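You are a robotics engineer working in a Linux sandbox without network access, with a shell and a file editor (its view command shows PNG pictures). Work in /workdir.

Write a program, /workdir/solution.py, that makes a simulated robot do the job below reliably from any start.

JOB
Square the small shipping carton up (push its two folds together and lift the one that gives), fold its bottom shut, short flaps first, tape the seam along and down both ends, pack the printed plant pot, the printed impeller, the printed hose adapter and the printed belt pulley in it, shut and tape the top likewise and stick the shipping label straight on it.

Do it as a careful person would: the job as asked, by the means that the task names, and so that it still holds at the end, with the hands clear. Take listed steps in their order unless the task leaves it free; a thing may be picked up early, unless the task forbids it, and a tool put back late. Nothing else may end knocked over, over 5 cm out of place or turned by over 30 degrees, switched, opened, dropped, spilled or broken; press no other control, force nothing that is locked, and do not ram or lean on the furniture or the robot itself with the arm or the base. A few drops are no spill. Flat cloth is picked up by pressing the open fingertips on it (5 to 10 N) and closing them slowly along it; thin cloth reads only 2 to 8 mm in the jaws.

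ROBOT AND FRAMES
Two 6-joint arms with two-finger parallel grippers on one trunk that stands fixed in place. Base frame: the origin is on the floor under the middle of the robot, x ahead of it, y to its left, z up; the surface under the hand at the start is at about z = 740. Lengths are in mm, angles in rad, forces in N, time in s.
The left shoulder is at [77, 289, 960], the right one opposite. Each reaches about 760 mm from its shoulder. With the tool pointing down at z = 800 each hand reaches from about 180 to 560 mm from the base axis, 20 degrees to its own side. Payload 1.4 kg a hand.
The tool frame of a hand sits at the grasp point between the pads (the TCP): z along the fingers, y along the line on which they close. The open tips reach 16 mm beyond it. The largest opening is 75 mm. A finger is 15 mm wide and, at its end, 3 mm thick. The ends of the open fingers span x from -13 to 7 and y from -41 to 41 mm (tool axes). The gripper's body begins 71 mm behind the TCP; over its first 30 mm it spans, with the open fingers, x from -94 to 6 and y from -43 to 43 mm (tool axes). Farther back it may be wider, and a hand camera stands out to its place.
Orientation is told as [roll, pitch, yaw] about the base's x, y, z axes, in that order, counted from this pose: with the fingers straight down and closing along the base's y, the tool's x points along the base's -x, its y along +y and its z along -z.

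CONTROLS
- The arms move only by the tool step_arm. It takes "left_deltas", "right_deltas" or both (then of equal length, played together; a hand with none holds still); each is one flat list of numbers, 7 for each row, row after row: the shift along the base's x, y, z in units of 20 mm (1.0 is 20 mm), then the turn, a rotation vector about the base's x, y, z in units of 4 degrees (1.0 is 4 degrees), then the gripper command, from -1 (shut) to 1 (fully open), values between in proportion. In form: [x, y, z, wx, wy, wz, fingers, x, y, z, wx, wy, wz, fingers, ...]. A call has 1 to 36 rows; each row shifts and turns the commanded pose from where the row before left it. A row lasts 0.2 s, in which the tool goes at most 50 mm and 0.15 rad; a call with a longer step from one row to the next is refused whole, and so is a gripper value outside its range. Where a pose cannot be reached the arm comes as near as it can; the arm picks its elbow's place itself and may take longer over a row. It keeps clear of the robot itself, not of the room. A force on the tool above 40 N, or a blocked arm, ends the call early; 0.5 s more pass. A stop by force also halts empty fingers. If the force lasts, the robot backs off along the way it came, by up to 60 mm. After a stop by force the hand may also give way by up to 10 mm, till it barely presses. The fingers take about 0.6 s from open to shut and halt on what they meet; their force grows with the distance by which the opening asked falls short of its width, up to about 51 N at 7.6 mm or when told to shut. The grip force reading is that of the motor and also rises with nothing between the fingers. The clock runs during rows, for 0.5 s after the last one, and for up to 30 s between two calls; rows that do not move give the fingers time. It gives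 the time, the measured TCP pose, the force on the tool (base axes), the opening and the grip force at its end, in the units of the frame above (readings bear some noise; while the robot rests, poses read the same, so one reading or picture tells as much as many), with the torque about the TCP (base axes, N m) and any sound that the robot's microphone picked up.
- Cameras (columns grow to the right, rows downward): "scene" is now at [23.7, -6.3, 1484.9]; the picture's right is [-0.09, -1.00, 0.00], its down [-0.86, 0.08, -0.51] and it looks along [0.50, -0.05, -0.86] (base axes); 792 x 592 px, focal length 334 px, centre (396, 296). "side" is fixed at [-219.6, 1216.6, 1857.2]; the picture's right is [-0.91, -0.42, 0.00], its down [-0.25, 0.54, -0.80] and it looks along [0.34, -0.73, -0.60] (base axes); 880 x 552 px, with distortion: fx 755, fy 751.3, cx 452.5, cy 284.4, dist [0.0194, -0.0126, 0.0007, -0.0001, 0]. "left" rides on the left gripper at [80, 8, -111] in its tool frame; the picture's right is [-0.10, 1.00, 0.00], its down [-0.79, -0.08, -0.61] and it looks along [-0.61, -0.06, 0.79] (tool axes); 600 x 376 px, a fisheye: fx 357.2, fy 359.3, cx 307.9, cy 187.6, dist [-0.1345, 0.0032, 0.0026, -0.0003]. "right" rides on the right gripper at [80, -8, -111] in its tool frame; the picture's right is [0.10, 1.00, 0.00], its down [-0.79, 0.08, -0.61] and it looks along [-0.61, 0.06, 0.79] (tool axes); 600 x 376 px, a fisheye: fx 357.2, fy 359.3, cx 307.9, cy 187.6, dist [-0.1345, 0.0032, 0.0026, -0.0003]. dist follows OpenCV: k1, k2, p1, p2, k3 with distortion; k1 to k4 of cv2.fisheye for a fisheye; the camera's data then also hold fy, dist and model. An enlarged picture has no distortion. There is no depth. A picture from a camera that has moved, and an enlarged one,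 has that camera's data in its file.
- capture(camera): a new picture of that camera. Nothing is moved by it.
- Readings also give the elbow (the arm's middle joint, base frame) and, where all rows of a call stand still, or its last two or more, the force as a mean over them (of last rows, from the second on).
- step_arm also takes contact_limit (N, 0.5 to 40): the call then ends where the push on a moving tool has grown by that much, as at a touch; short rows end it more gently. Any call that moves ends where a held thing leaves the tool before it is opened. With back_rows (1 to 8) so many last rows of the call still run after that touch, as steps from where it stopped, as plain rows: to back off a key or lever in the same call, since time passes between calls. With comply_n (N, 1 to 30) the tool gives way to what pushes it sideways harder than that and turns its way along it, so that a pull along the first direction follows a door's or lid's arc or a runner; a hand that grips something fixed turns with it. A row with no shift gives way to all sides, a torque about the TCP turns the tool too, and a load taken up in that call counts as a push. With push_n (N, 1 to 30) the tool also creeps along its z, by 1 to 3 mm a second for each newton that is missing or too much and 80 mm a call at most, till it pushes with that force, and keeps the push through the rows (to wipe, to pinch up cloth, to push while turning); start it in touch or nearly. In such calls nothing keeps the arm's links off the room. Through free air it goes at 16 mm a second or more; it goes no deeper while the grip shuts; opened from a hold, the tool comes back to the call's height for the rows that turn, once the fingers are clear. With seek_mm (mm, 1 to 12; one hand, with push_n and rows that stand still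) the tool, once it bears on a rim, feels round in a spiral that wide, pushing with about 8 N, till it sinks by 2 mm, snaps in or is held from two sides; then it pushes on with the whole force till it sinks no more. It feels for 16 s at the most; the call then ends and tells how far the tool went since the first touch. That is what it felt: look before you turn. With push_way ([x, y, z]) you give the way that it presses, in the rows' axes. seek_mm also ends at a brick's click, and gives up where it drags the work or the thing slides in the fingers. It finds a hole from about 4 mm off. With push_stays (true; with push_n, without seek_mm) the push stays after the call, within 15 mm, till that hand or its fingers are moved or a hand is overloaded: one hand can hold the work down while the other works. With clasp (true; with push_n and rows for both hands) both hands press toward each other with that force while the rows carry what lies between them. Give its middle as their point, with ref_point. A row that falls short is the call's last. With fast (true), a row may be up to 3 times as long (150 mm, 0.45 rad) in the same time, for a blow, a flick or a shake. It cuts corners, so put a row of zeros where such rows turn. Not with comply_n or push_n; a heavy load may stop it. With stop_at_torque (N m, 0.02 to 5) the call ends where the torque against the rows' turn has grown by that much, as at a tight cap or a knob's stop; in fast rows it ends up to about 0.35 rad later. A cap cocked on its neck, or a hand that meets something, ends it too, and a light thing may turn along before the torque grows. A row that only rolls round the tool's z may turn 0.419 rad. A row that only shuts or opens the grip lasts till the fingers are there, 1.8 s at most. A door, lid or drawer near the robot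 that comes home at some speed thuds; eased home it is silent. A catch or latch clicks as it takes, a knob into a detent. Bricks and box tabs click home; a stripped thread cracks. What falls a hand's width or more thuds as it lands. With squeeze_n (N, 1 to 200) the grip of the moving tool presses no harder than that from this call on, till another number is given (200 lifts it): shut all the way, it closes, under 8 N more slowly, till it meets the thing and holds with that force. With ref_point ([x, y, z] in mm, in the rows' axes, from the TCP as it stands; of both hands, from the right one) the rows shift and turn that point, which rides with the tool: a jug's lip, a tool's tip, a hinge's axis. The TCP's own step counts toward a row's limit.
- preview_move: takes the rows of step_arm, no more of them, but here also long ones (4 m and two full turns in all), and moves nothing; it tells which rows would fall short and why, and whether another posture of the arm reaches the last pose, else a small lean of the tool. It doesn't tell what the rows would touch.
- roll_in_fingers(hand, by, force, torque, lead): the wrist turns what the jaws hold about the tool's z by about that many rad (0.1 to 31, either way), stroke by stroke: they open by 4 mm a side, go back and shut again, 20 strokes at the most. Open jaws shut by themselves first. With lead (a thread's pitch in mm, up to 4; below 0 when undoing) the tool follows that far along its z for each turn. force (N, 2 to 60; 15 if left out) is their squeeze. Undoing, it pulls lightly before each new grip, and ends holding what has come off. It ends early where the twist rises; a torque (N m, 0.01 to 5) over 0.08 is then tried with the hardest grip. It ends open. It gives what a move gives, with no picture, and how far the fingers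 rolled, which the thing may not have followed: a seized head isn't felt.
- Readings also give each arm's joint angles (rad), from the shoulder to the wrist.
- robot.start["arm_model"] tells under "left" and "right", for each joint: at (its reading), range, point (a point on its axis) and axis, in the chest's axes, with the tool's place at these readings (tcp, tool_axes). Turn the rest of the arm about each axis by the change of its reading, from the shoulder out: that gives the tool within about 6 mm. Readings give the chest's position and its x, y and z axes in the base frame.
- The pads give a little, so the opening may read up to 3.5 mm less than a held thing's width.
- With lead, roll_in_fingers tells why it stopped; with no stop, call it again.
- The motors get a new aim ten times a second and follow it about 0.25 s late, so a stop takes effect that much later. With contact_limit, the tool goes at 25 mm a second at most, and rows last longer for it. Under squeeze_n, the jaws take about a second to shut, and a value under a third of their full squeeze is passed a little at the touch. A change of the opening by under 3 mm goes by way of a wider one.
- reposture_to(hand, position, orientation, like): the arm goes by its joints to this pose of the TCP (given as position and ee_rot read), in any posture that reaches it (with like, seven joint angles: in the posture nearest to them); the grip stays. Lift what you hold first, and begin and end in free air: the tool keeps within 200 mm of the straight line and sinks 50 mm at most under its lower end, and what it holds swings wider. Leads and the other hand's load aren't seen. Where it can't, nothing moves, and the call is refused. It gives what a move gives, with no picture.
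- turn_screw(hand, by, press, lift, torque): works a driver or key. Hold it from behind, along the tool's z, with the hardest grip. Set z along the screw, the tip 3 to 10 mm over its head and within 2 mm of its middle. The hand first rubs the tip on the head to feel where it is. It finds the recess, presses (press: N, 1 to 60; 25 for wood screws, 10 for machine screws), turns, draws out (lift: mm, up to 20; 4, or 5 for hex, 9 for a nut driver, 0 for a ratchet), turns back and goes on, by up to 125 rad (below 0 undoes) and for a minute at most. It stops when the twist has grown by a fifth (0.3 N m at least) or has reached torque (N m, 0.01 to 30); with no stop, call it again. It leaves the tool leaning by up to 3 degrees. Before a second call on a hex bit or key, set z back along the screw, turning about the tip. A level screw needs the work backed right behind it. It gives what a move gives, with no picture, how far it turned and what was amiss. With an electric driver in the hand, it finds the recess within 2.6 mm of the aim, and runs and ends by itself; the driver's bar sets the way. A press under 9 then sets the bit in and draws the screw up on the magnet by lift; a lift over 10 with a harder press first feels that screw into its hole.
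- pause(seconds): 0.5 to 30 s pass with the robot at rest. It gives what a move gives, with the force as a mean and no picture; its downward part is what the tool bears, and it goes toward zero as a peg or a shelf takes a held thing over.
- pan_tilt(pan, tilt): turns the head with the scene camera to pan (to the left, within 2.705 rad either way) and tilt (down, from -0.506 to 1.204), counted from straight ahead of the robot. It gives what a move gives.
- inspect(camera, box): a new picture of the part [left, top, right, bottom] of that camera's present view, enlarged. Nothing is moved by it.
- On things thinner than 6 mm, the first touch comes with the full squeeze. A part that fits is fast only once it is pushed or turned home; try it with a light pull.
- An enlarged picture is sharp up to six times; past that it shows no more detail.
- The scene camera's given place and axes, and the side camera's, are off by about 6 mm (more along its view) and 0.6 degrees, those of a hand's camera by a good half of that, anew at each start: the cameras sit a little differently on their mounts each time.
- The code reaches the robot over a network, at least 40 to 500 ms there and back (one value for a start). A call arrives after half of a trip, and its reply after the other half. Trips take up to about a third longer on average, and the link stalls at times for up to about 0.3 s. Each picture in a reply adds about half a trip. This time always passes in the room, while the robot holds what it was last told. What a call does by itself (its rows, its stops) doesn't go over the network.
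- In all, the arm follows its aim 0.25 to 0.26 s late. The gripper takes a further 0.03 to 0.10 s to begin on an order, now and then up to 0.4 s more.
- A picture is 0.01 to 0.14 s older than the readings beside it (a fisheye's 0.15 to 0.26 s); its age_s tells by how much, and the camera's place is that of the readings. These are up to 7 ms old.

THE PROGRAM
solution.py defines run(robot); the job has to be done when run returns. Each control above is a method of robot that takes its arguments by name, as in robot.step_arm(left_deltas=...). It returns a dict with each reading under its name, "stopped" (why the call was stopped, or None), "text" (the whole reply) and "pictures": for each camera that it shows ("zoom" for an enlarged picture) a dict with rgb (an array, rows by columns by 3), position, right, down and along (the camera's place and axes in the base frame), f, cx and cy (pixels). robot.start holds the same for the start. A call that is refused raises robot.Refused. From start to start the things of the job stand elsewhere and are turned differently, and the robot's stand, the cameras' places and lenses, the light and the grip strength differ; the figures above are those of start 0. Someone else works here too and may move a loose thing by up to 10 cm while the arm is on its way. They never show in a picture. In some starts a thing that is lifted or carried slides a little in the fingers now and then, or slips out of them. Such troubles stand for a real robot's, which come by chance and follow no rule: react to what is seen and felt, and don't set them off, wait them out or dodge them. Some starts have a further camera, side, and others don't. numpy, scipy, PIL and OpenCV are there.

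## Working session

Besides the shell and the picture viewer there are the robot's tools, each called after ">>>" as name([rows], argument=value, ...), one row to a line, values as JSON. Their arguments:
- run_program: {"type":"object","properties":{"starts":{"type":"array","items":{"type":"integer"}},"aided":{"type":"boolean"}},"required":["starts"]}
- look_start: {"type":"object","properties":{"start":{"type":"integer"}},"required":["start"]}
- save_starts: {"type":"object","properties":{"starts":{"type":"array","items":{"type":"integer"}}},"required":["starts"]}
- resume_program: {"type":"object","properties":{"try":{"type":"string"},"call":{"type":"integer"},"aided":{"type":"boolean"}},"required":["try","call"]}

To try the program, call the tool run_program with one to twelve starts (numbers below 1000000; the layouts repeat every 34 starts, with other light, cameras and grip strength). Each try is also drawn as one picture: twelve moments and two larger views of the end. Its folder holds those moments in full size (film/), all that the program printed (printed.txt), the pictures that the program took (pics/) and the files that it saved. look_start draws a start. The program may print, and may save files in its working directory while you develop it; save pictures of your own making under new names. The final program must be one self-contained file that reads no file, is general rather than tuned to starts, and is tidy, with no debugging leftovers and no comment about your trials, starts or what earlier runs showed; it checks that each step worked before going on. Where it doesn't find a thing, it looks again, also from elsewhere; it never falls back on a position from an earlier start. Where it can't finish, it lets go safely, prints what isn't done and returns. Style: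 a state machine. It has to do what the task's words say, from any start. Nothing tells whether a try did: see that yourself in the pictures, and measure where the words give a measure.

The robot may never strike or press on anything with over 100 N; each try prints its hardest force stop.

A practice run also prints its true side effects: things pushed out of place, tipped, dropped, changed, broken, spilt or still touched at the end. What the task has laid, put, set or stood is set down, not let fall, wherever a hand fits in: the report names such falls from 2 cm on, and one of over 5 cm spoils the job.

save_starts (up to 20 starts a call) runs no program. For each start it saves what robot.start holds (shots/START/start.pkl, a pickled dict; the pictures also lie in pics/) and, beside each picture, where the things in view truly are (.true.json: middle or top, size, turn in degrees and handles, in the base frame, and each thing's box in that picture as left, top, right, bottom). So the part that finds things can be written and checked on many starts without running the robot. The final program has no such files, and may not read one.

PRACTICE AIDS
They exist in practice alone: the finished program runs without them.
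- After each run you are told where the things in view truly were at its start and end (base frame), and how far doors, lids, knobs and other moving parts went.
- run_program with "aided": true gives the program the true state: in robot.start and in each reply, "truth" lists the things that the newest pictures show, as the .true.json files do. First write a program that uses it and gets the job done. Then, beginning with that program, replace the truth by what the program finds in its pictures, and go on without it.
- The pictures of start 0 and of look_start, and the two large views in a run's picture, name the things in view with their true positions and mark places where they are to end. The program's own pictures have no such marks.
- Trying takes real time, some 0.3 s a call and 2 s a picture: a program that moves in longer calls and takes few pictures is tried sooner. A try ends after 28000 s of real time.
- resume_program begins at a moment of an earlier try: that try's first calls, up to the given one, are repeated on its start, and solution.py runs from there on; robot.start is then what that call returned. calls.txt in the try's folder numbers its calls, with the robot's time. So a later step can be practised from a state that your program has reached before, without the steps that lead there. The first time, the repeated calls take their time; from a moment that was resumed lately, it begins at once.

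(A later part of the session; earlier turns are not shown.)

View /workdir/view/a.png

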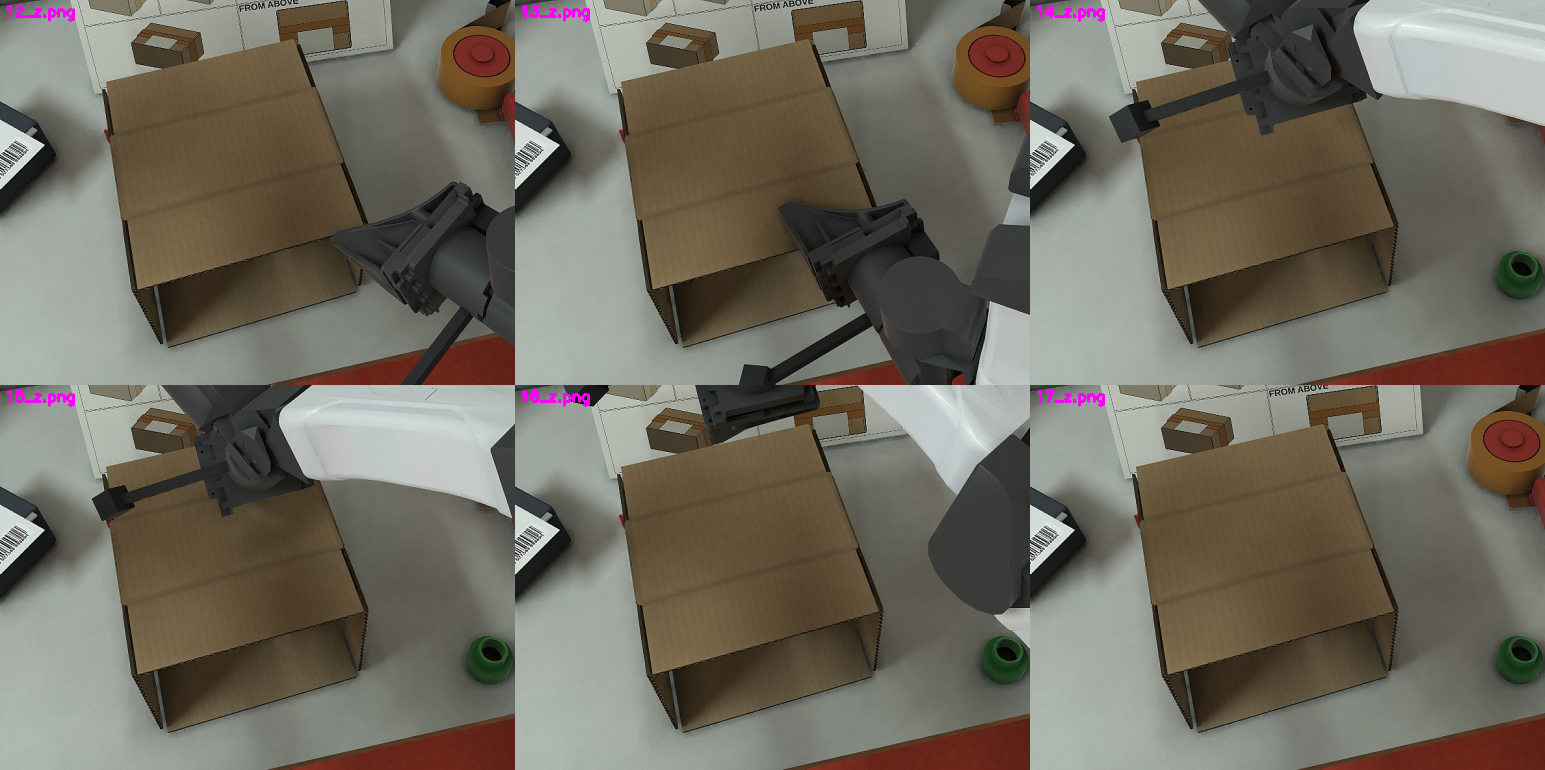

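```bash
cd /workdir; ls; ls dev; cat dev/lib0.py; cat dev/harness.py; cat mk; cat lg
```

```text
dev
lg
mk
pics
runs
shots
solution.py
src
start0
view
e1.py
e2.py
harness.py
kin0.py
lib0.py
mont.py
ortho.py
t_kin.py
truth0.py
import numpy as np, json, time, math, os
import cv2
from scipy.spatial.transform import Rotation as Ro
np.set_printoptions(precision=1,suppress=True,linewidth=170)
import builtins
def print(*a):
    with open('log.txt','a') as f: builtins.print(*a,file=f)
def tip(p,R): return A(p)-16*R[:,2]
A=lambda *v: np.array(v[0] if len(v)==1 else v,float)
def unit(v): v=A(v); return v/np.linalg.norm(v)
def rot(axis,deg): return Ro.from_rotvec(unit(axis)*math.radians(deg)).as_matrix()
X,Y,Z=np.eye(3)
DOWN=np.diag([-1.,1,-1])
def frame(z,x=None,y=None):
    z=unit(z)
    if x is not None:
        x=unit(A(x)-z*(A(x)@z)); y=np.cross(z,x)
    else:
        y=unit(A(y)-z*(A(y)@z)); x=np.cross(y,z)
    return np.column_stack([x,y,z])
QLO=A(-2.583,-1.536,0.035,-1.536,0.035,-2.059); QHI=A(3.019,2.059,3.054,1.536,3.107,2.059)
L1=264.; L2=math.hypot(245,60); A2=math.atan2(60,245)
def ik(hand,p,R):
    s=1 if hand=='left' else -1
    w=p-166.3*R[:,2]-44*R[:,0]-A(60,300*s,960)
    az=math.atan2(w[1],w[0]); e=A(math.cos(az),math.sin(az),0); n=A(-e[1],e[0],0)
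    z=R[:,2]; th=math.asin(max(-1,min(1,z@n))); pit=math.atan2(-z[2],z@e)
    if pit<-math.pi/2: pit+=2*math.pi
    r=w@e-20-74*math.cos(pit); h=w[2]+74*math.sin(pit); D=math.hypot(r,h)
    c=(D*D-L1*L1-L2*L2)/(2*L1*L2); b=math.acos(max(-1,min(1,c)))
    q2=math.atan2(r,h)-math.atan2(L2*math.sin(b),L1+L2*math.cos(b))
    q3=b+A2
    q4=pit-(q2+q3-math.pi/2)
    x0=-(math.sin(pit)*e+math.cos(pit)*Z); y0=np.cross(z,x0)
    roll=math.atan2(R[:,0]@y0,R[:,0]@x0)
    return A(-s*az,q2,q3,q4,math.pi/2+s*th,-s*roll), L1+L2-D
def fk(hand,q):
    s=1 if hand=='left' else -1
    R=rot(Z,math.degrees(-s*q[0])); p=A(60,300*s,960)+R@A(20,0,0); pts=[p]
    R=R@rot(Y,math.degrees(q[1])); p=p+R@A(0,0,264); pts.append(p)
    R=R@rot(Y,math.degrees(q[2])-90); p=p+R@A(245,0,60); pts.append(p)
    R=R@rot(Y,math.degrees(q[3])); p=p+R@A(74,0,0); pts.append(p)
    R=R@rot(Z,s*(math.degrees(q[4])-90))@rot(X,-s*math.degrees(q[5]))
    return p+R@A(166.3,0,-44), R@np.array([[0,0,1.],[0,1,0],[-1,0,0]]), pts
def margin(hand,p,R):
    q,slack=ik(hand,p,R)
    return min((q-QLO).min(),(QHI-q).min(),slack/200)
def px(P,p):
    d=A(P)-p['position']; x,y,z=d@p['right'],d@p['down'],d@p['along']
    if p.get('model')=='fisheye':
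        r=np.hypot(x,y); th=np.arctan2(r,z); k=p['dist']
        td=th*(1+k[0]*th**2+k[1]*th**4+k[2]*th**6+k[3]*th**8)
        return np.stack([p['cx']+p['f']*td*x/r,p['cy']+p['fy']*td*y/r],-1)
    return np.stack([p['cx']+p['f']*x/z,p['cy']+p.get('fy',p['f'])*y/z],-1)
def ray(uv,p):
    return unit(p['along']+(uv[0]-p['cx'])/p['f']*p['right']+(uv[1]-p['cy'])/p.get('fy',p['f'])*p['down'])
def onz(uv,p,z):
    d=ray(uv,p); return p['position']+d*(z-p['position'][2])/d[2]
class Bot:
    def __init__(s,robot):
        s.r=robot; s.last=robot.start; s.n=0; s.cams=dict(robot.start.get('pictures',{}))
        s.cmd={h:s.pose(h) for h in ('left','right')}
        s.g={h:s.last[h+'_gripper_width']/37.5-1 for h in ('left','right')}
    def pose(s,h):
        return A(s.last[h+'_position']),Ro.from_euler('xyz',s.last[h+'_ee_rot']).as_matrix()@DOWN
    def log(s,tag='',only=None):
        o=f"#{s.r.n} [{s.last['time_s']:.0f}] {tag}"
        for h in ('left','right'):
            if only and h not in only: continue
            p,R=s.pose(h); cp,cR=s.cmd[h]; I=lambda v:','.join('%d'%round(x) for x in v)
            o+=f" | {h[0]} {I(p)} e {I(p-cp)} r {I(np.degrees(Ro.from_matrix(R@cR.T).as_rotvec()))} F {I(s.last[h+'_wrist_force'])} w{s.last[h+'_gripper_width']:.1f}"
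        print(o, 'STOP '+str(s.last['stopped']) if s.last['stopped'] else '')
        for l in s.last['text'].split('\n'):
            k=l.split(':')[0]
            if not any(k.endswith(e) for e in ('time_s','_position','_ee_rot','_wrist_force','_torque','_width','_finger_force','angles','_elbow','chest position','chest axes','tilt',"tool's z of")): print('     !',l)
    def path(s,tag='',speed=25,turn=7,**kw):
        """left/right = list of (p,R,grip) way points, played together"""
        way={h:kw.pop(h) for h in ('left','right') if h in kw}
        K=len(next(iter(way.values()))); rows={h:[] for h in way}; cur={h:s.cmd[h] for h in way}; g=dict(s.g)
        for k in range(K):
            n=1; d={}
            for h in way:
                w=way[h][k]; p=cur[h][0] if w[0] is None else A(w[0]); R=cur[h][1] if w[1] is None else w[1]
                d[h]=(p-cur[h][0],np.degrees(Ro.from_matrix(R@cur[h][1].T).as_rotvec())); cur[h]=(p,R)
                if len(w)>2 and w[2] is not None: g[h]=w[2]
                n=max(n,math.ceil(np.linalg.norm(d[h][0])/speed),math.ceil(np.linalg.norm(d[h][1])/turn))
                m=margin(h,p,R)
                if m<0.01: print('   LOW MARGIN',h,p,round(m,3),np.degrees(ik(h,p,R)[0]))
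            for h in way: rows[h]+=[[*(d[h][0]/n/20),*(d[h][1]/n/4),float(np.clip(g[h],-1,1))]]*n
        N=len(rows[h])
        for i in range(0,N,36):
            s.last=s.r.step_arm(**{h+'_deltas':[float(v) for r in rows[h][i:i+36] for v in r] for h in way},**kw)
            if s.last['stopped']: break
        for h in way: s.cmd[h]=cur[h]
        s.g=g; s.log(tag,way)
        if s.last['stopped'] or 'out of reach' in s.last['text']:
            for h in way: s.cmd[h]=s.pose(h)
    def go(s,tag='',**kw):
        for h in ('left','right'):
            if h in kw: kw[h]=[kw[h]]
        s.path(tag,**kw)
    def save(s,p,name):
        s.n+=1
        cv2.imwrite(f'{s.n:02d}_{name}.png',p['rgb'][...,::-1])
        json.dump({k:(v.tolist() if hasattr(v,'tolist') else v) for k,v in p.items() if k!='rgb'},open(f'{s.n:02d}_{name}.json','w'))
    def cap(s,cam,name=None):
        r=s.r.capture(camera=cam); p=r['pictures'][cam]; s.cams[cam]=p; s.truth={t['name']:t for t in r.get('truth',[])}
        s.save(p,name or cam); return p
    def zoom(s,cam,P,half,name):
        if cam not in s.cams: s.cap(cam)
        p=s.cams[cam]; u,v=px(P,p); h=half*p['f']/np.linalg.norm(A(P)-p['position']); H,W=p['rgb'].shape[:2]
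        h=min(h,W/2); hv=h*H/W; u=min(max(u,h),W-h); v=min(max(v,hv),H-hv)
        r=s.r.inspect(camera=cam,box=[int(u-h),int(v-hv),int(u+h),int(v+hv)]); p=r['pictures']['zoom']; s.truth={t['name']:t for t in r.get('truth',[])}
        s.save(p,name); return p
    def carton(s):
        print('   carton:',' '.join(f"{''.join(w[0] for w in n[22:].replace(' flap','').split())}={t.get('now',(t.get('centre'),t.get('yaw'),t.get('tilt')))}".replace('.0','') for n,t in sorted(s.truth.items()) if 'carton' in n and 'inside' not in n))
def jac(hand,q):
    p,R,_=fk(hand,q); J=np.zeros((6,6))
    for i in range(6):
        d=np.zeros(6); d[i]=1e-5; p2,R2,_=fk(hand,q+d)
        J[:3,i]=(p2-p)/1e-2; J[3:,i]=Ro.from_matrix(R2@R.T).as_rotvec()/1e-5
    return J
KJ=A(80,80,80,10,10,10)
def loaded(h,p,R,F,at=None):
    """commanded pose with which the tool at (p,R) exerts F at point at"""
    q=ik(h,p,R)[0]; J=jac(h,q); T=np.cross((A(at)-p)/1000,F) if at is not None else np.zeros(3)
    p2,R2,_=fk(h,q+J.T@np.r_[F,T]/KJ); return p2,R2
def tips(b,h):
    p,R=b.pose(h); return p+16*R[:,2]

# ---- development harness: records calls, replays them on resume
import pickle as _pk
class _Rec:
    def __init__(s,robot,resume):
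        s._r=robot; s.Refused=robot.Refused; s._f=open('rec.pkl','wb'); s._old=[]; s.n=0
        if resume:
            f=open('/workdir/runs/%s/rec.pkl'%resume[0],'rb')
            s._old=[_pk.load(f) for _ in range(resume[1]+1)]
            s.start=s._take('start',{})
        else:
            s.start=robot.start; s._put('start',{},robot.start)
    def _put(s,name,kw,rep):
        if isinstance(rep,dict):
            rep=dict(rep); rep['pictures']={c:{**p,'rgb':cv2.imencode('.png',p['rgb'],[cv2.IMWRITE_PNG_COMPRESSION,1])[1]} for c,p in rep.get('pictures',{}).items()}
        _pk.dump((name,kw,rep),s._f); s._f.flush()
    def _take(s,name,kw):
        n,k,rep=s._old.pop(0); _pk.dump((n,k,rep),s._f); s._f.flush()
        assert n==name,('replay differs',s.n,n,name)
        if not s._old: print('==== live from call',s.n)
        if not isinstance(rep,dict): raise s.Refused(rep)
        rep=dict(rep); rep['pictures']={c:{**p,'rgb':cv2.imdecode(p['rgb'],cv2.IMREAD_UNCHANGED)} for c,p in rep['pictures'].items()}
        return rep
    def __getattr__(s,name):
        def f(**kw):
            s.n+=1
            if s._old: return s._take(name,kw)
            try: rep=getattr(s._r,name)(**kw)
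            except s.Refused as e: s._put(name,kw,str(e)); raise
            s._put(name,kw,rep); return rep
        return f
_run=run
def run(robot): _run(_Rec(robot,RESUME))
#!/bin/bash
# mk experiment [try call]
cd /workdir
if [ -n "$2" ]; then R="('$(basename $(ls -d runs/$2*))',$3)"; else R=None; fi
(cat dev/lib0.py dev/$1.py; echo "RESUME=$R"; cat dev/harness.py) > solution.py; echo $R; date +%T
#!/bin/bash
cd /workdir; d=$(ls -d runs/* | tail -1); echo $d $(date +%T); if grep -q "==== live" $d/log.txt; then sed -n '/==== live/,$p' $d/log.txt; else cat $d/log.txt; fi | tail -n ${1:-60} | cut -c1-260
```

```bash
cd /workdir; cat dev/e2.py; ls -d */ ; ls runs 2>/dev/null; ls tries 2>/dev/null
```

```text
def run(robot):
    b=Bot(robot)
    b.go('away',left=(A(300,300,960),DOWN),right=(A(300,-300,960),DOWN))
    b.cap('scene'); t=b.truth['small shipping carton']
    c=A(t['centre'][0],t['centre'][1],0); u=rot(Z,t['yaw'])@X; v=np.cross(Z,u); M=np.column_stack([u,v,Z])
    P=lambda a,z,d=0: c+a*u+d*v+z*Z
    RL=frame(.5*v+.15*u-.85*Z,x=-u); RR=frame(.1*v-.3*u-.9*Z,x=-v)
    def L(a,z,d,F=(0,0,0)): return loaded('left',tip(P(a,z,d),RL),RL,A(F),P(a,z,d))
    def Rr(a,z,d,F=(0,0,0)): return loaded('right',tip(P(a,z,d),RR),RR,A(F),P(a,z,d))
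    def look(): b.zoom('scene',P(30,800),300,'z'); b.carton()
    b.go('over',left=L(20,860,-150)+(-1,),right=Rr(280,860,-30)+(-1,))
    b.go('down',left=L(20,760,-150),right=Rr(280,760,-30))
    b.go('touch',left=L(20,734,-145),right=Rr(275,735,-30),speed=8)
    zl=tips(b,'left')[2]; zr=tips(b,'right')[2]; print(zl,zr)
    b.go('up',left=L(20,zl+6,-145),right=Rr(275,zr+2,-30),speed=8)
    b.go('in',left=L(20,zl+6,-117),speed=5)
    b.go('pin',left=L(20,zl+3,-116,-10*Z),speed=5)
    b.go('push',right=Rr(262,zr+2,-25,-3*u),speed=5)
    def arc(a):
        r=math.radians(a); off=min(20,a*.5)
        return Rr(112+(150-off)*math.cos(r),743+(150-off)*math.sin(r),-25,-2*u)
    b.path('arc',right=[arc(a) for a in (5,10,20,35,50,70,90)],speed=8); look()
    RR=frame(.1*v-.55*u-.8*Z,x=-v)
    for top in (110,125,140,150):
        b.path('arc',right=[arc(a) for a in range(90,top+1,10)]+[arc(top)],speed=10); look()
        b.path('back',right=[arc(a) for a in range(top-10,30 if top<130 else 50,-15)],speed=15); look()
        b.path('arc',right=[arc(a) for a in (60,75,90)],speed=15)
    b.path('off',left=[L(20,790,-150),(A(300,300,960),DOWN)],right=[Rr(200,930,-50),Rr(200,950,-150)])
    b.cap('scene'); b.carton(); t=b.truth['small shipping carton']
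    c=A(t['centre'][0],t['centre'][1],0); u=rot(Z,t['yaw'])@X; v=np.cross(Z,u)
    R0=frame(v,x=-u)
    b.go('pre',right=(P(0,930,-170),R0,-.2))
    b.path('in',right=[(P(0,895,-160),R0),(P(0,895,-60),R0)])
    b.go('grip',right=(None,None,-1)); look()
    way=[]
    for a in (0,15,30,45,60,75,90):
        Rt=rot(-u,a); off=Rt@(-60*v+77*Z)
        low=min((Rt@(dv*v+dz*Z))[2] for dv in (-126,126) for dz in (-77,77))
        way.append((c-20*v+Z*(740-low+25)+off,Rt@R0))
    b.path('rot',right=way[:4],speed=12,turn=4); look()
    b.path('rot',right=way[4:],speed=12,turn=4); look()
    b.go('down',right=(way[-1][0]-27*Z,None),speed=5); look()
    b.go('open',right=(None,None,-.3))
    b.go('up',right=(way[-1][0]+70*Z,rot(u,15)@way[-1][1]),speed=15); look()
    b.go('away',right=(A(300,-300,1000),DOWN)); look()
    print(b.truth)
dev/
pics/
runs/
shots/
src/
start0/
view/
003_start9
004_start9
005_start9
006_start8
007_start8
008_start8
009_start8
010_start8
011_start8
```

```bash
cd /workdir; ls src pics view | head -80; ls runs/010_start8 runs/010_start8/film runs/011_start8; ls shots/8 shots/8/pics
```

```text
pics:

src:

view:
a.png
b.png
runs/010_start8:
01_scene.json
01_scene.png
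02_z.json
02_z.png
03_z.json
03_z.png
04_z.json
04_z.png
05_z.json
05_z.png
06_z.json
06_z.png
07_z.json
07_z.png
08_z.json
08_z.png
09_z.json
09_z.png
10_z.json
10_z.png
calls.txt
film
film.png
log.txt
pics
printed.txt
rec.pkl
solution.py

runs/010_start8/film:
00_0s.png
01_3s.png
02_9s.png
03_16s.png
04_25s.png
05_32s.png
06_38s.png
07_46s.png
08_55s.png
09_62s.png
10_69s.png
11_69s.png

runs/011_start8:
01_scene.json
01_scene.png
02_z.json
02_z.png
03_z.json
03_z.png
04_z.json
04_z.png
05_z.json
05_z.png
06_z.json
06_z.png
07_z.json
07_z.png
08_z.json
08_z.png
09_z.json
09_z.png
10_z.json
10_z.png
11_scene.json
11_scene.png
12_z.json
12_z.png
13_z.json
13_z.png
14_z.json
14_z.png
15_z.json
15_z.png
16_z.json
16_z.png
17_z.json
17_z.png
calls.txt
film
film.png
log.txt
pics
printed.txt
rec.pkl
solution.py
shots/8:
pics
start.pkl

shots/8/pics:
000_left.json
000_left.png
000_left.true.json
000_right.json
000_right.png
000_right.true.json
000_scene.json
000_scene.png
000_scene.true.json
000_side.json
000_side.png
000_side.true.json
```

View /workdir/start0/pics/000_side.png

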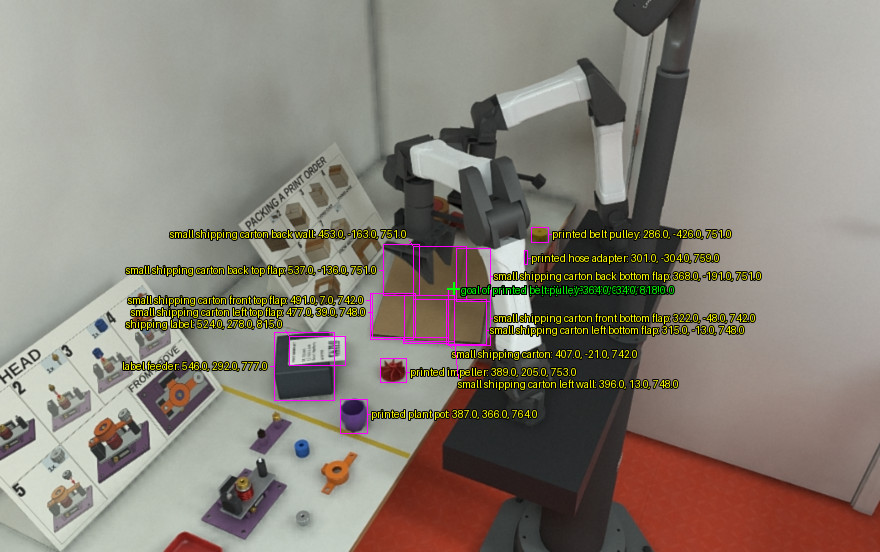

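View /workdir/start0/pics/000_scene.png

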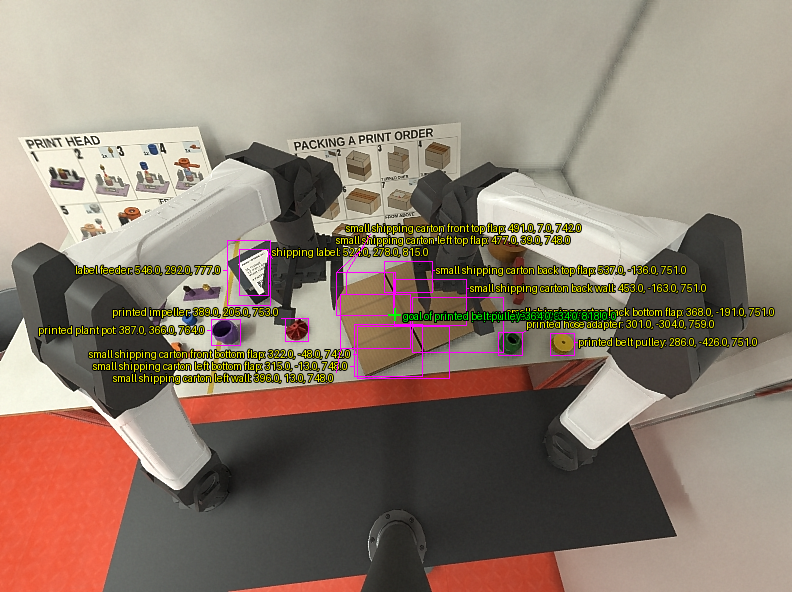

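```bash
cd /workdir; cat runs/011_start8/calls.txt | cut -c1-150 | head -60; cat shots/8/pics/000_scene.true.json | head -c 5000
```

```text
1 2.6 s step_arm
2 2.9 s capture
3 7.0 s step_arm
4 8.5 s step_arm
5 10.1 s step_arm
6 11.5 s step_arm
7 13.4 s step_arm
8 16.2 s step_arm
9 18.3 s step_arm
10 25.1 s step_arm
11 25.4 s inspect
12 28.3 s step_arm
13 28.5 s inspect
14 32.2 s step_arm
15 32.5 s inspect
16 35.2 s step_arm
17 38.4 s step_arm
18 38.6 s inspect
19 43.0 s step_arm
20 43.2 s inspect
21 45.9 s step_arm
22 50.1 s step_arm
23 50.3 s inspect
24 54.6 s step_arm
25 54.9 s inspect
26 57.2 s step_arm
27 62.0 s step_arm
28 62.2 s inspect
29 66.5 s step_arm
30 66.8 s inspect
31 69.1 s step_arm
32 74.7 s step_arm
33 74.9 s capture
34 78.1 s step_arm
35 79.0 s step_arm
36 80.4 s step_arm
37 80.6 s inspect
38 83.0 s step_arm
39 83.2 s inspect
40 86.7 s step_arm
41 87.0 s inspect
42 91.7 s step_arm
43 92.1 s inspect
44 93.4 s step_arm
45 95.6 s step_arm
46 95.8 s inspect
47 99.8 s step_arm
48 100.0 s inspect
{"time_s": 0.0, "things": [{"name": "small shipping carton", "centre": [424.0, -26.0, 742.0], "size": [220.0, 101.0, 4.0], "yaw": -79.0, "tilt": 0, "foot_top_z": [740.0, 743.0]}, {"name": "printed plant pot", "centre": [364.0, 359.0, 764.0], "size": [52.0, 52.0, 48.0], "yaw": -7.0, "tilt": 0, "foot_top_z": [740.0, 788.0], "box": [187, 380, 219, 407]}, {"name": "small shipping carton inside", "top": [380.0, -34.0, 818.0], "size": [208.0, 138.0], "yaw": -79.0}, {"name": "printed impeller", "centre": [611.0, 130.0, 753.0], "size": [54.0, 54.0, 26.0], "yaw": 91.0, "tilt": 0, "foot_top_z": [740.0, 766.0], "box": [292, 286, 313, 305]}, {"name": "printed hose adapter", "centre": [311.0, -262.0, 759.0], "size": [50.0, 50.0, 38.0], "yaw": 70.0, "tilt": 0, "foot_top_z": [740.0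, 778.0], "box": [459, 351, 481, 374]}, {"name": "printed belt pulley", "centre": [319.0, -412.0, 751.0], "size": [46.0, 46.0, 22.0], "yaw": -21.0, "tilt": 0, "foot_top_z": [740.0, 762.0], "box": [514, 337, 536, 358]}, {"name": "shipping label", "centre": [567.0, 278.0, 815.0], "size": [76.0, 114.0, 0.0], "yaw": -43.0, "tilt": 0, "foot_top_z": [814.0, 816.0], "box": [211, 285, 265, 325]}, {"name": "small shipping carton back bottom flap", "centre": [365.0, -190.0, 751.0], "handles": [[342.0, -230.0, 751.0]], "moves": "turns", "axis": [0.19, -0.98, 0.0], "pivot": [402.0, -183.0, 751.0], "now": 0.0, "shut_open": [90.0, 0.0], "box": [390, 323, 479, 379]}, {"name": "cooling duct", "centre": [355.0, 482.0, 750.0], "size": [101.0, 51.0, 20.0], "yaw": -90.0, "tilt": 0, "foot_top_z": [740.0, 760.0], "box": [126, 401, 176, 427]}, {"name": "steel thumb nut", "centre": [350.0, 600.0, 749.0], "size": [24.0, 24.0, 19.0], "yaw": -90.0, "tilt": 0, "foot_top_z": [740.0, 759.0], "box": [83, 420, 100, 433]}, {"name": "small shipping carton back wall", "centre": [452.0, -173.0, 751.0], "moves": "turns", "axis": [-0.98, -0.19, 0.0], "pivot": [472.0, -281.0, 749.0], "now": 178.0, "shut_open": [90.0, 0.0], "box": [374, 294, 465, 353]}, {"name": "silicone heater cover", "centre": [440.0, 470.0, 751.0], "size": [26.0, 26.0, 23.0], "yaw": -90.0, "tilt": 0, "foot_top_z": [740.0, 763.0], "box": [154, 369, 171, 383]}, {"name": "small shipping carton front bottom flap", "centre": [337.0, -43.0, 742.0], "handles": [[301.0, -13.0, 742.0]], "moves": "turns", "axis": [-0.19, 0.98, 0.0], "pivot": [374.0, -35.0, 742.0], "now": 0.0, "shut_open": [90.0, 0.0], "box": [342, 353, 426, 405]}, {"name": "small shipping carton left bottom flap", "centre": [334.0, -7.0, 748.0], "handles": [[309.0, -36.0, 749.0]], "moves":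 "turns", "axis": [0.19, -0.98, 0.03], "pivot": [371.0, 0.0, 748.0], "now": 0.0, "shut_open": [90.0, 0.0], "box": [333, 352, 399, 403]}, {"name": "clogged nozzle", "centre": [520.0, 484.0, 764.0], "size": [15.0, 15.0, 40.0], "yaw": -90.0, "tilt": 0, "foot_top_z": [744.0, 784.0], "box": [154, 341, 163, 348]}, {"name": "small shipping carton back top flap", "centre": [539.0, -157.0, 751.0], "handles": [[568.0, -151.0, 751.0]], "moves": "turns", "axis": [-0.19, 0.98, 0.0], "pivot": [502.0, -164.0, 751.0], "now": 0.0, "shut_open": [90.0, 0.0], "box": [366, 282, 446, 320]}]}
```

View /workdir/runs/011_start8/film.png

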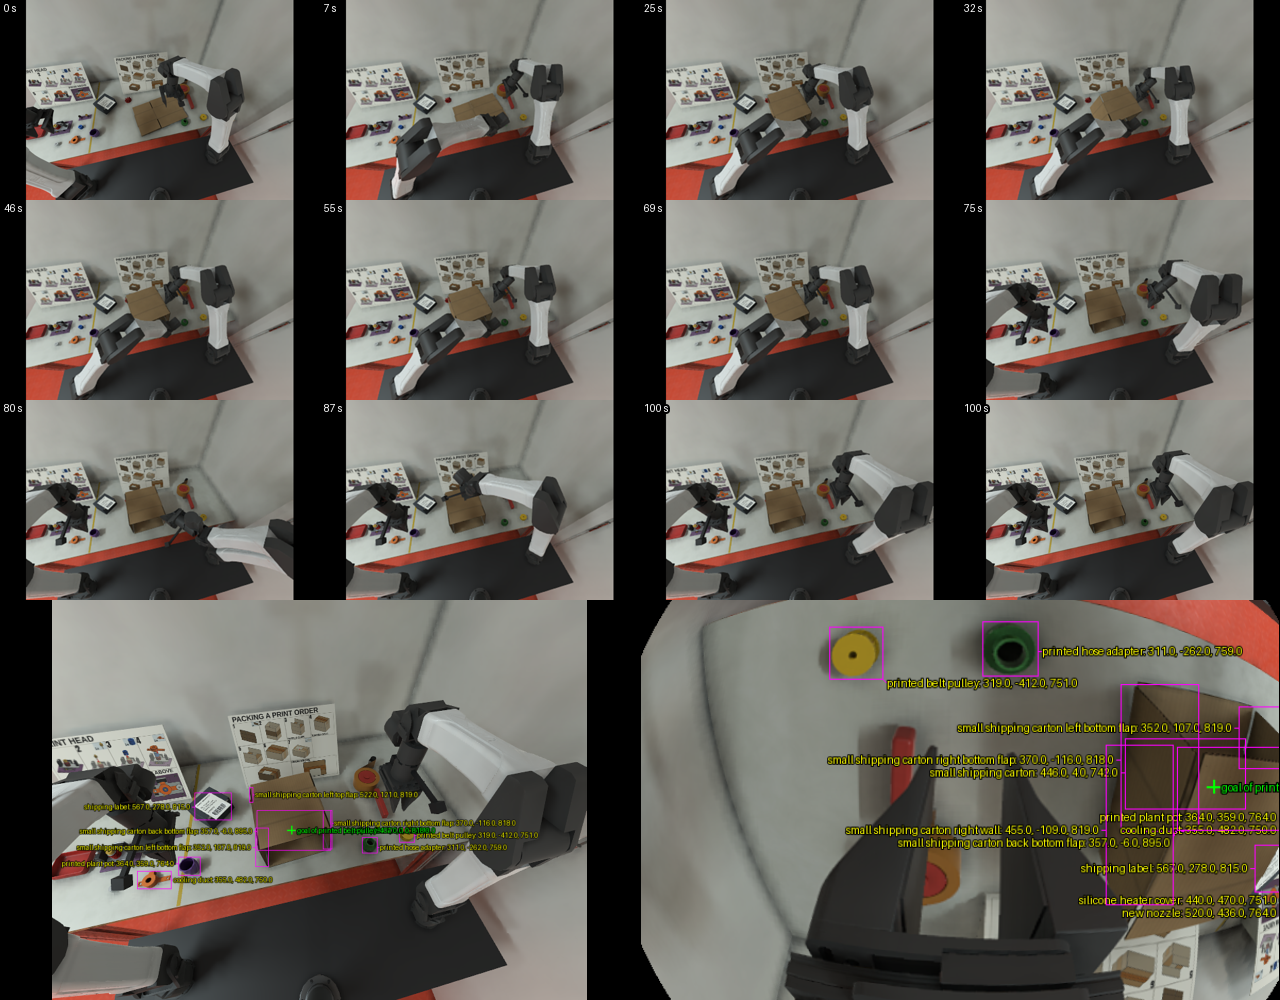

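```bash
cd /workdir; ls runs/003_start9 runs/004_start9 runs/005_start9 | grep -v json | tr '\n' ' '; cat dev/ortho.py dev/mont.py
```

```text
runs/003_start9: a_scene.png a_side.png box_zoom.png calls.txt feeder_zoom.png film film.png gun_zoom.png pics poster_zoom.png printed.txt sbox_zoom.png sfeeder_zoom.png sgun_zoom.png solution.py sposter_zoom.png  runs/004_start9: 01_scene.png 02_gun.png 03_gunhead.png 04_hand.png 05_sgun.png 06_sgunhead.png 07_shand.png 08_right.png 09_rgun.png 10_hand.png 11_right.png 12_rgun.png calls.txt film film.png pics printed.txt solution.py  runs/005_start9: 01_scene.png 02_z.png 03_z.png 04_z.png 05_z.png 06_z.png 07_z.png 08_z.png 09_z.png 10_z.png 11_z.png 12_z.png 13_z.png calls.txt film film.png pics printed.txt solution.py import sys; sys.path.insert(0,'/workdir/dev')
from lib0 import *
def load(f):
    f=f[:-4] if f.endswith('.png') else f
    p={k:(np.array(v) if isinstance(v,list) else v) for k,v in json.load(open(f+'.json')).items()}
    p['rgb']=cv2.imread(f+'.png')[...,::-1]; return p
def ortho(p,o,ex,ey,xr,yr,s=3,grid=20,gain=1.5):
    xs=np.arange(xr[0],xr[1],1/s); ys=np.arange(yr[1],yr[0],-1/s)
    P=A(o)+xs[None,:,None]*A(ex)+ys[:,None,None]*A(ey)
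    uv=px(P,p).astype(np.float32)-0.5
    im=cv2.remap(np.ascontiguousarray(p['rgb'][...,::-1]),uv[...,0],uv[...,1],cv2.INTER_LINEAR)
    im=np.clip(im*float(gain),0,255).astype(np.uint8)
    if grid:
        ov=im.copy()
        for x in range(int(math.ceil(xr[0]/grid)*grid),xr[1],grid):
            u=int((x-xr[0])*s); cv2.line(ov,(u,0),(u,im.shape[0]),(255,255,0),1); cv2.putText(im,str(x),(u+1,im.shape[0]-4),0,0.35,(255,255,0),1); cv2.putText(ov,str(x),(u+1,im.shape[0]-4),0,0.35,(255,255,0),1)
        for y in range(int(math.ceil(yr[0]/grid)*grid),yr[1],grid):
            v=int((yr[1]-y)*s); cv2.line(ov,(0,v),(im.shape[1],v),(255,255,0),1); cv2.putText(im,str(y),(1,v-2),0,0.35,(255,255,0),1); cv2.putText(ov,str(y),(1,v-2),0,0.35,(255,255,0),1)
        im=cv2.addWeighted(im,.7,ov,.3,0)
    return im
import sys, cv2, numpy as np
def montage(files, out, cols=3, crop=None, scale=1.0, labels=None):
    ims=[]
    for i,f in enumerate(files):
        im=cv2.imread(f) if isinstance(f,str) else f
        if crop: im=im[crop[1]:crop[3],crop[0]:crop[2]]
        im=cv2.resize(im,None,fx=scale,fy=scale,interpolation=cv2.INTER_AREA if scale<1 else cv2.INTER_CUBIC)
        t=labels[i] if labels else (f.split('/')[-1] if isinstance(f,str) else str(i))
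        cv2.putText(im,str(t),(4,16),cv2.FONT_HERSHEY_SIMPLEX,0.5,(255,0,255),2)
        ims.append(im)
    h=max(i.shape[0] for i in ims); w=max(i.shape[1] for i in ims)
    rows=(len(ims)+cols-1)//cols
    M=np.zeros((rows*h,cols*w,3),np.uint8)
    for k,im in enumerate(ims):
        M[(k//cols)*h:(k//cols)*h+im.shape[0],(k%cols)*w:(k%cols)*w+im.shape[1]]=im
    cv2.imwrite(out,M)
if __name__=='__main__':
    montage(sys.argv[4:],sys.argv[1],int(sys.argv[2]),scale=float(sys.argv[3]))
```

```bash
cd /workdir; python3 dev/mont.py view/a.png 2 0.9 runs/004_start9/02_gun.png runs/004_start9/03_gunhead.png runs/004_start9/09_rgun.png runs/004_start9/12_rgun.png
```

```text
(no output)
```

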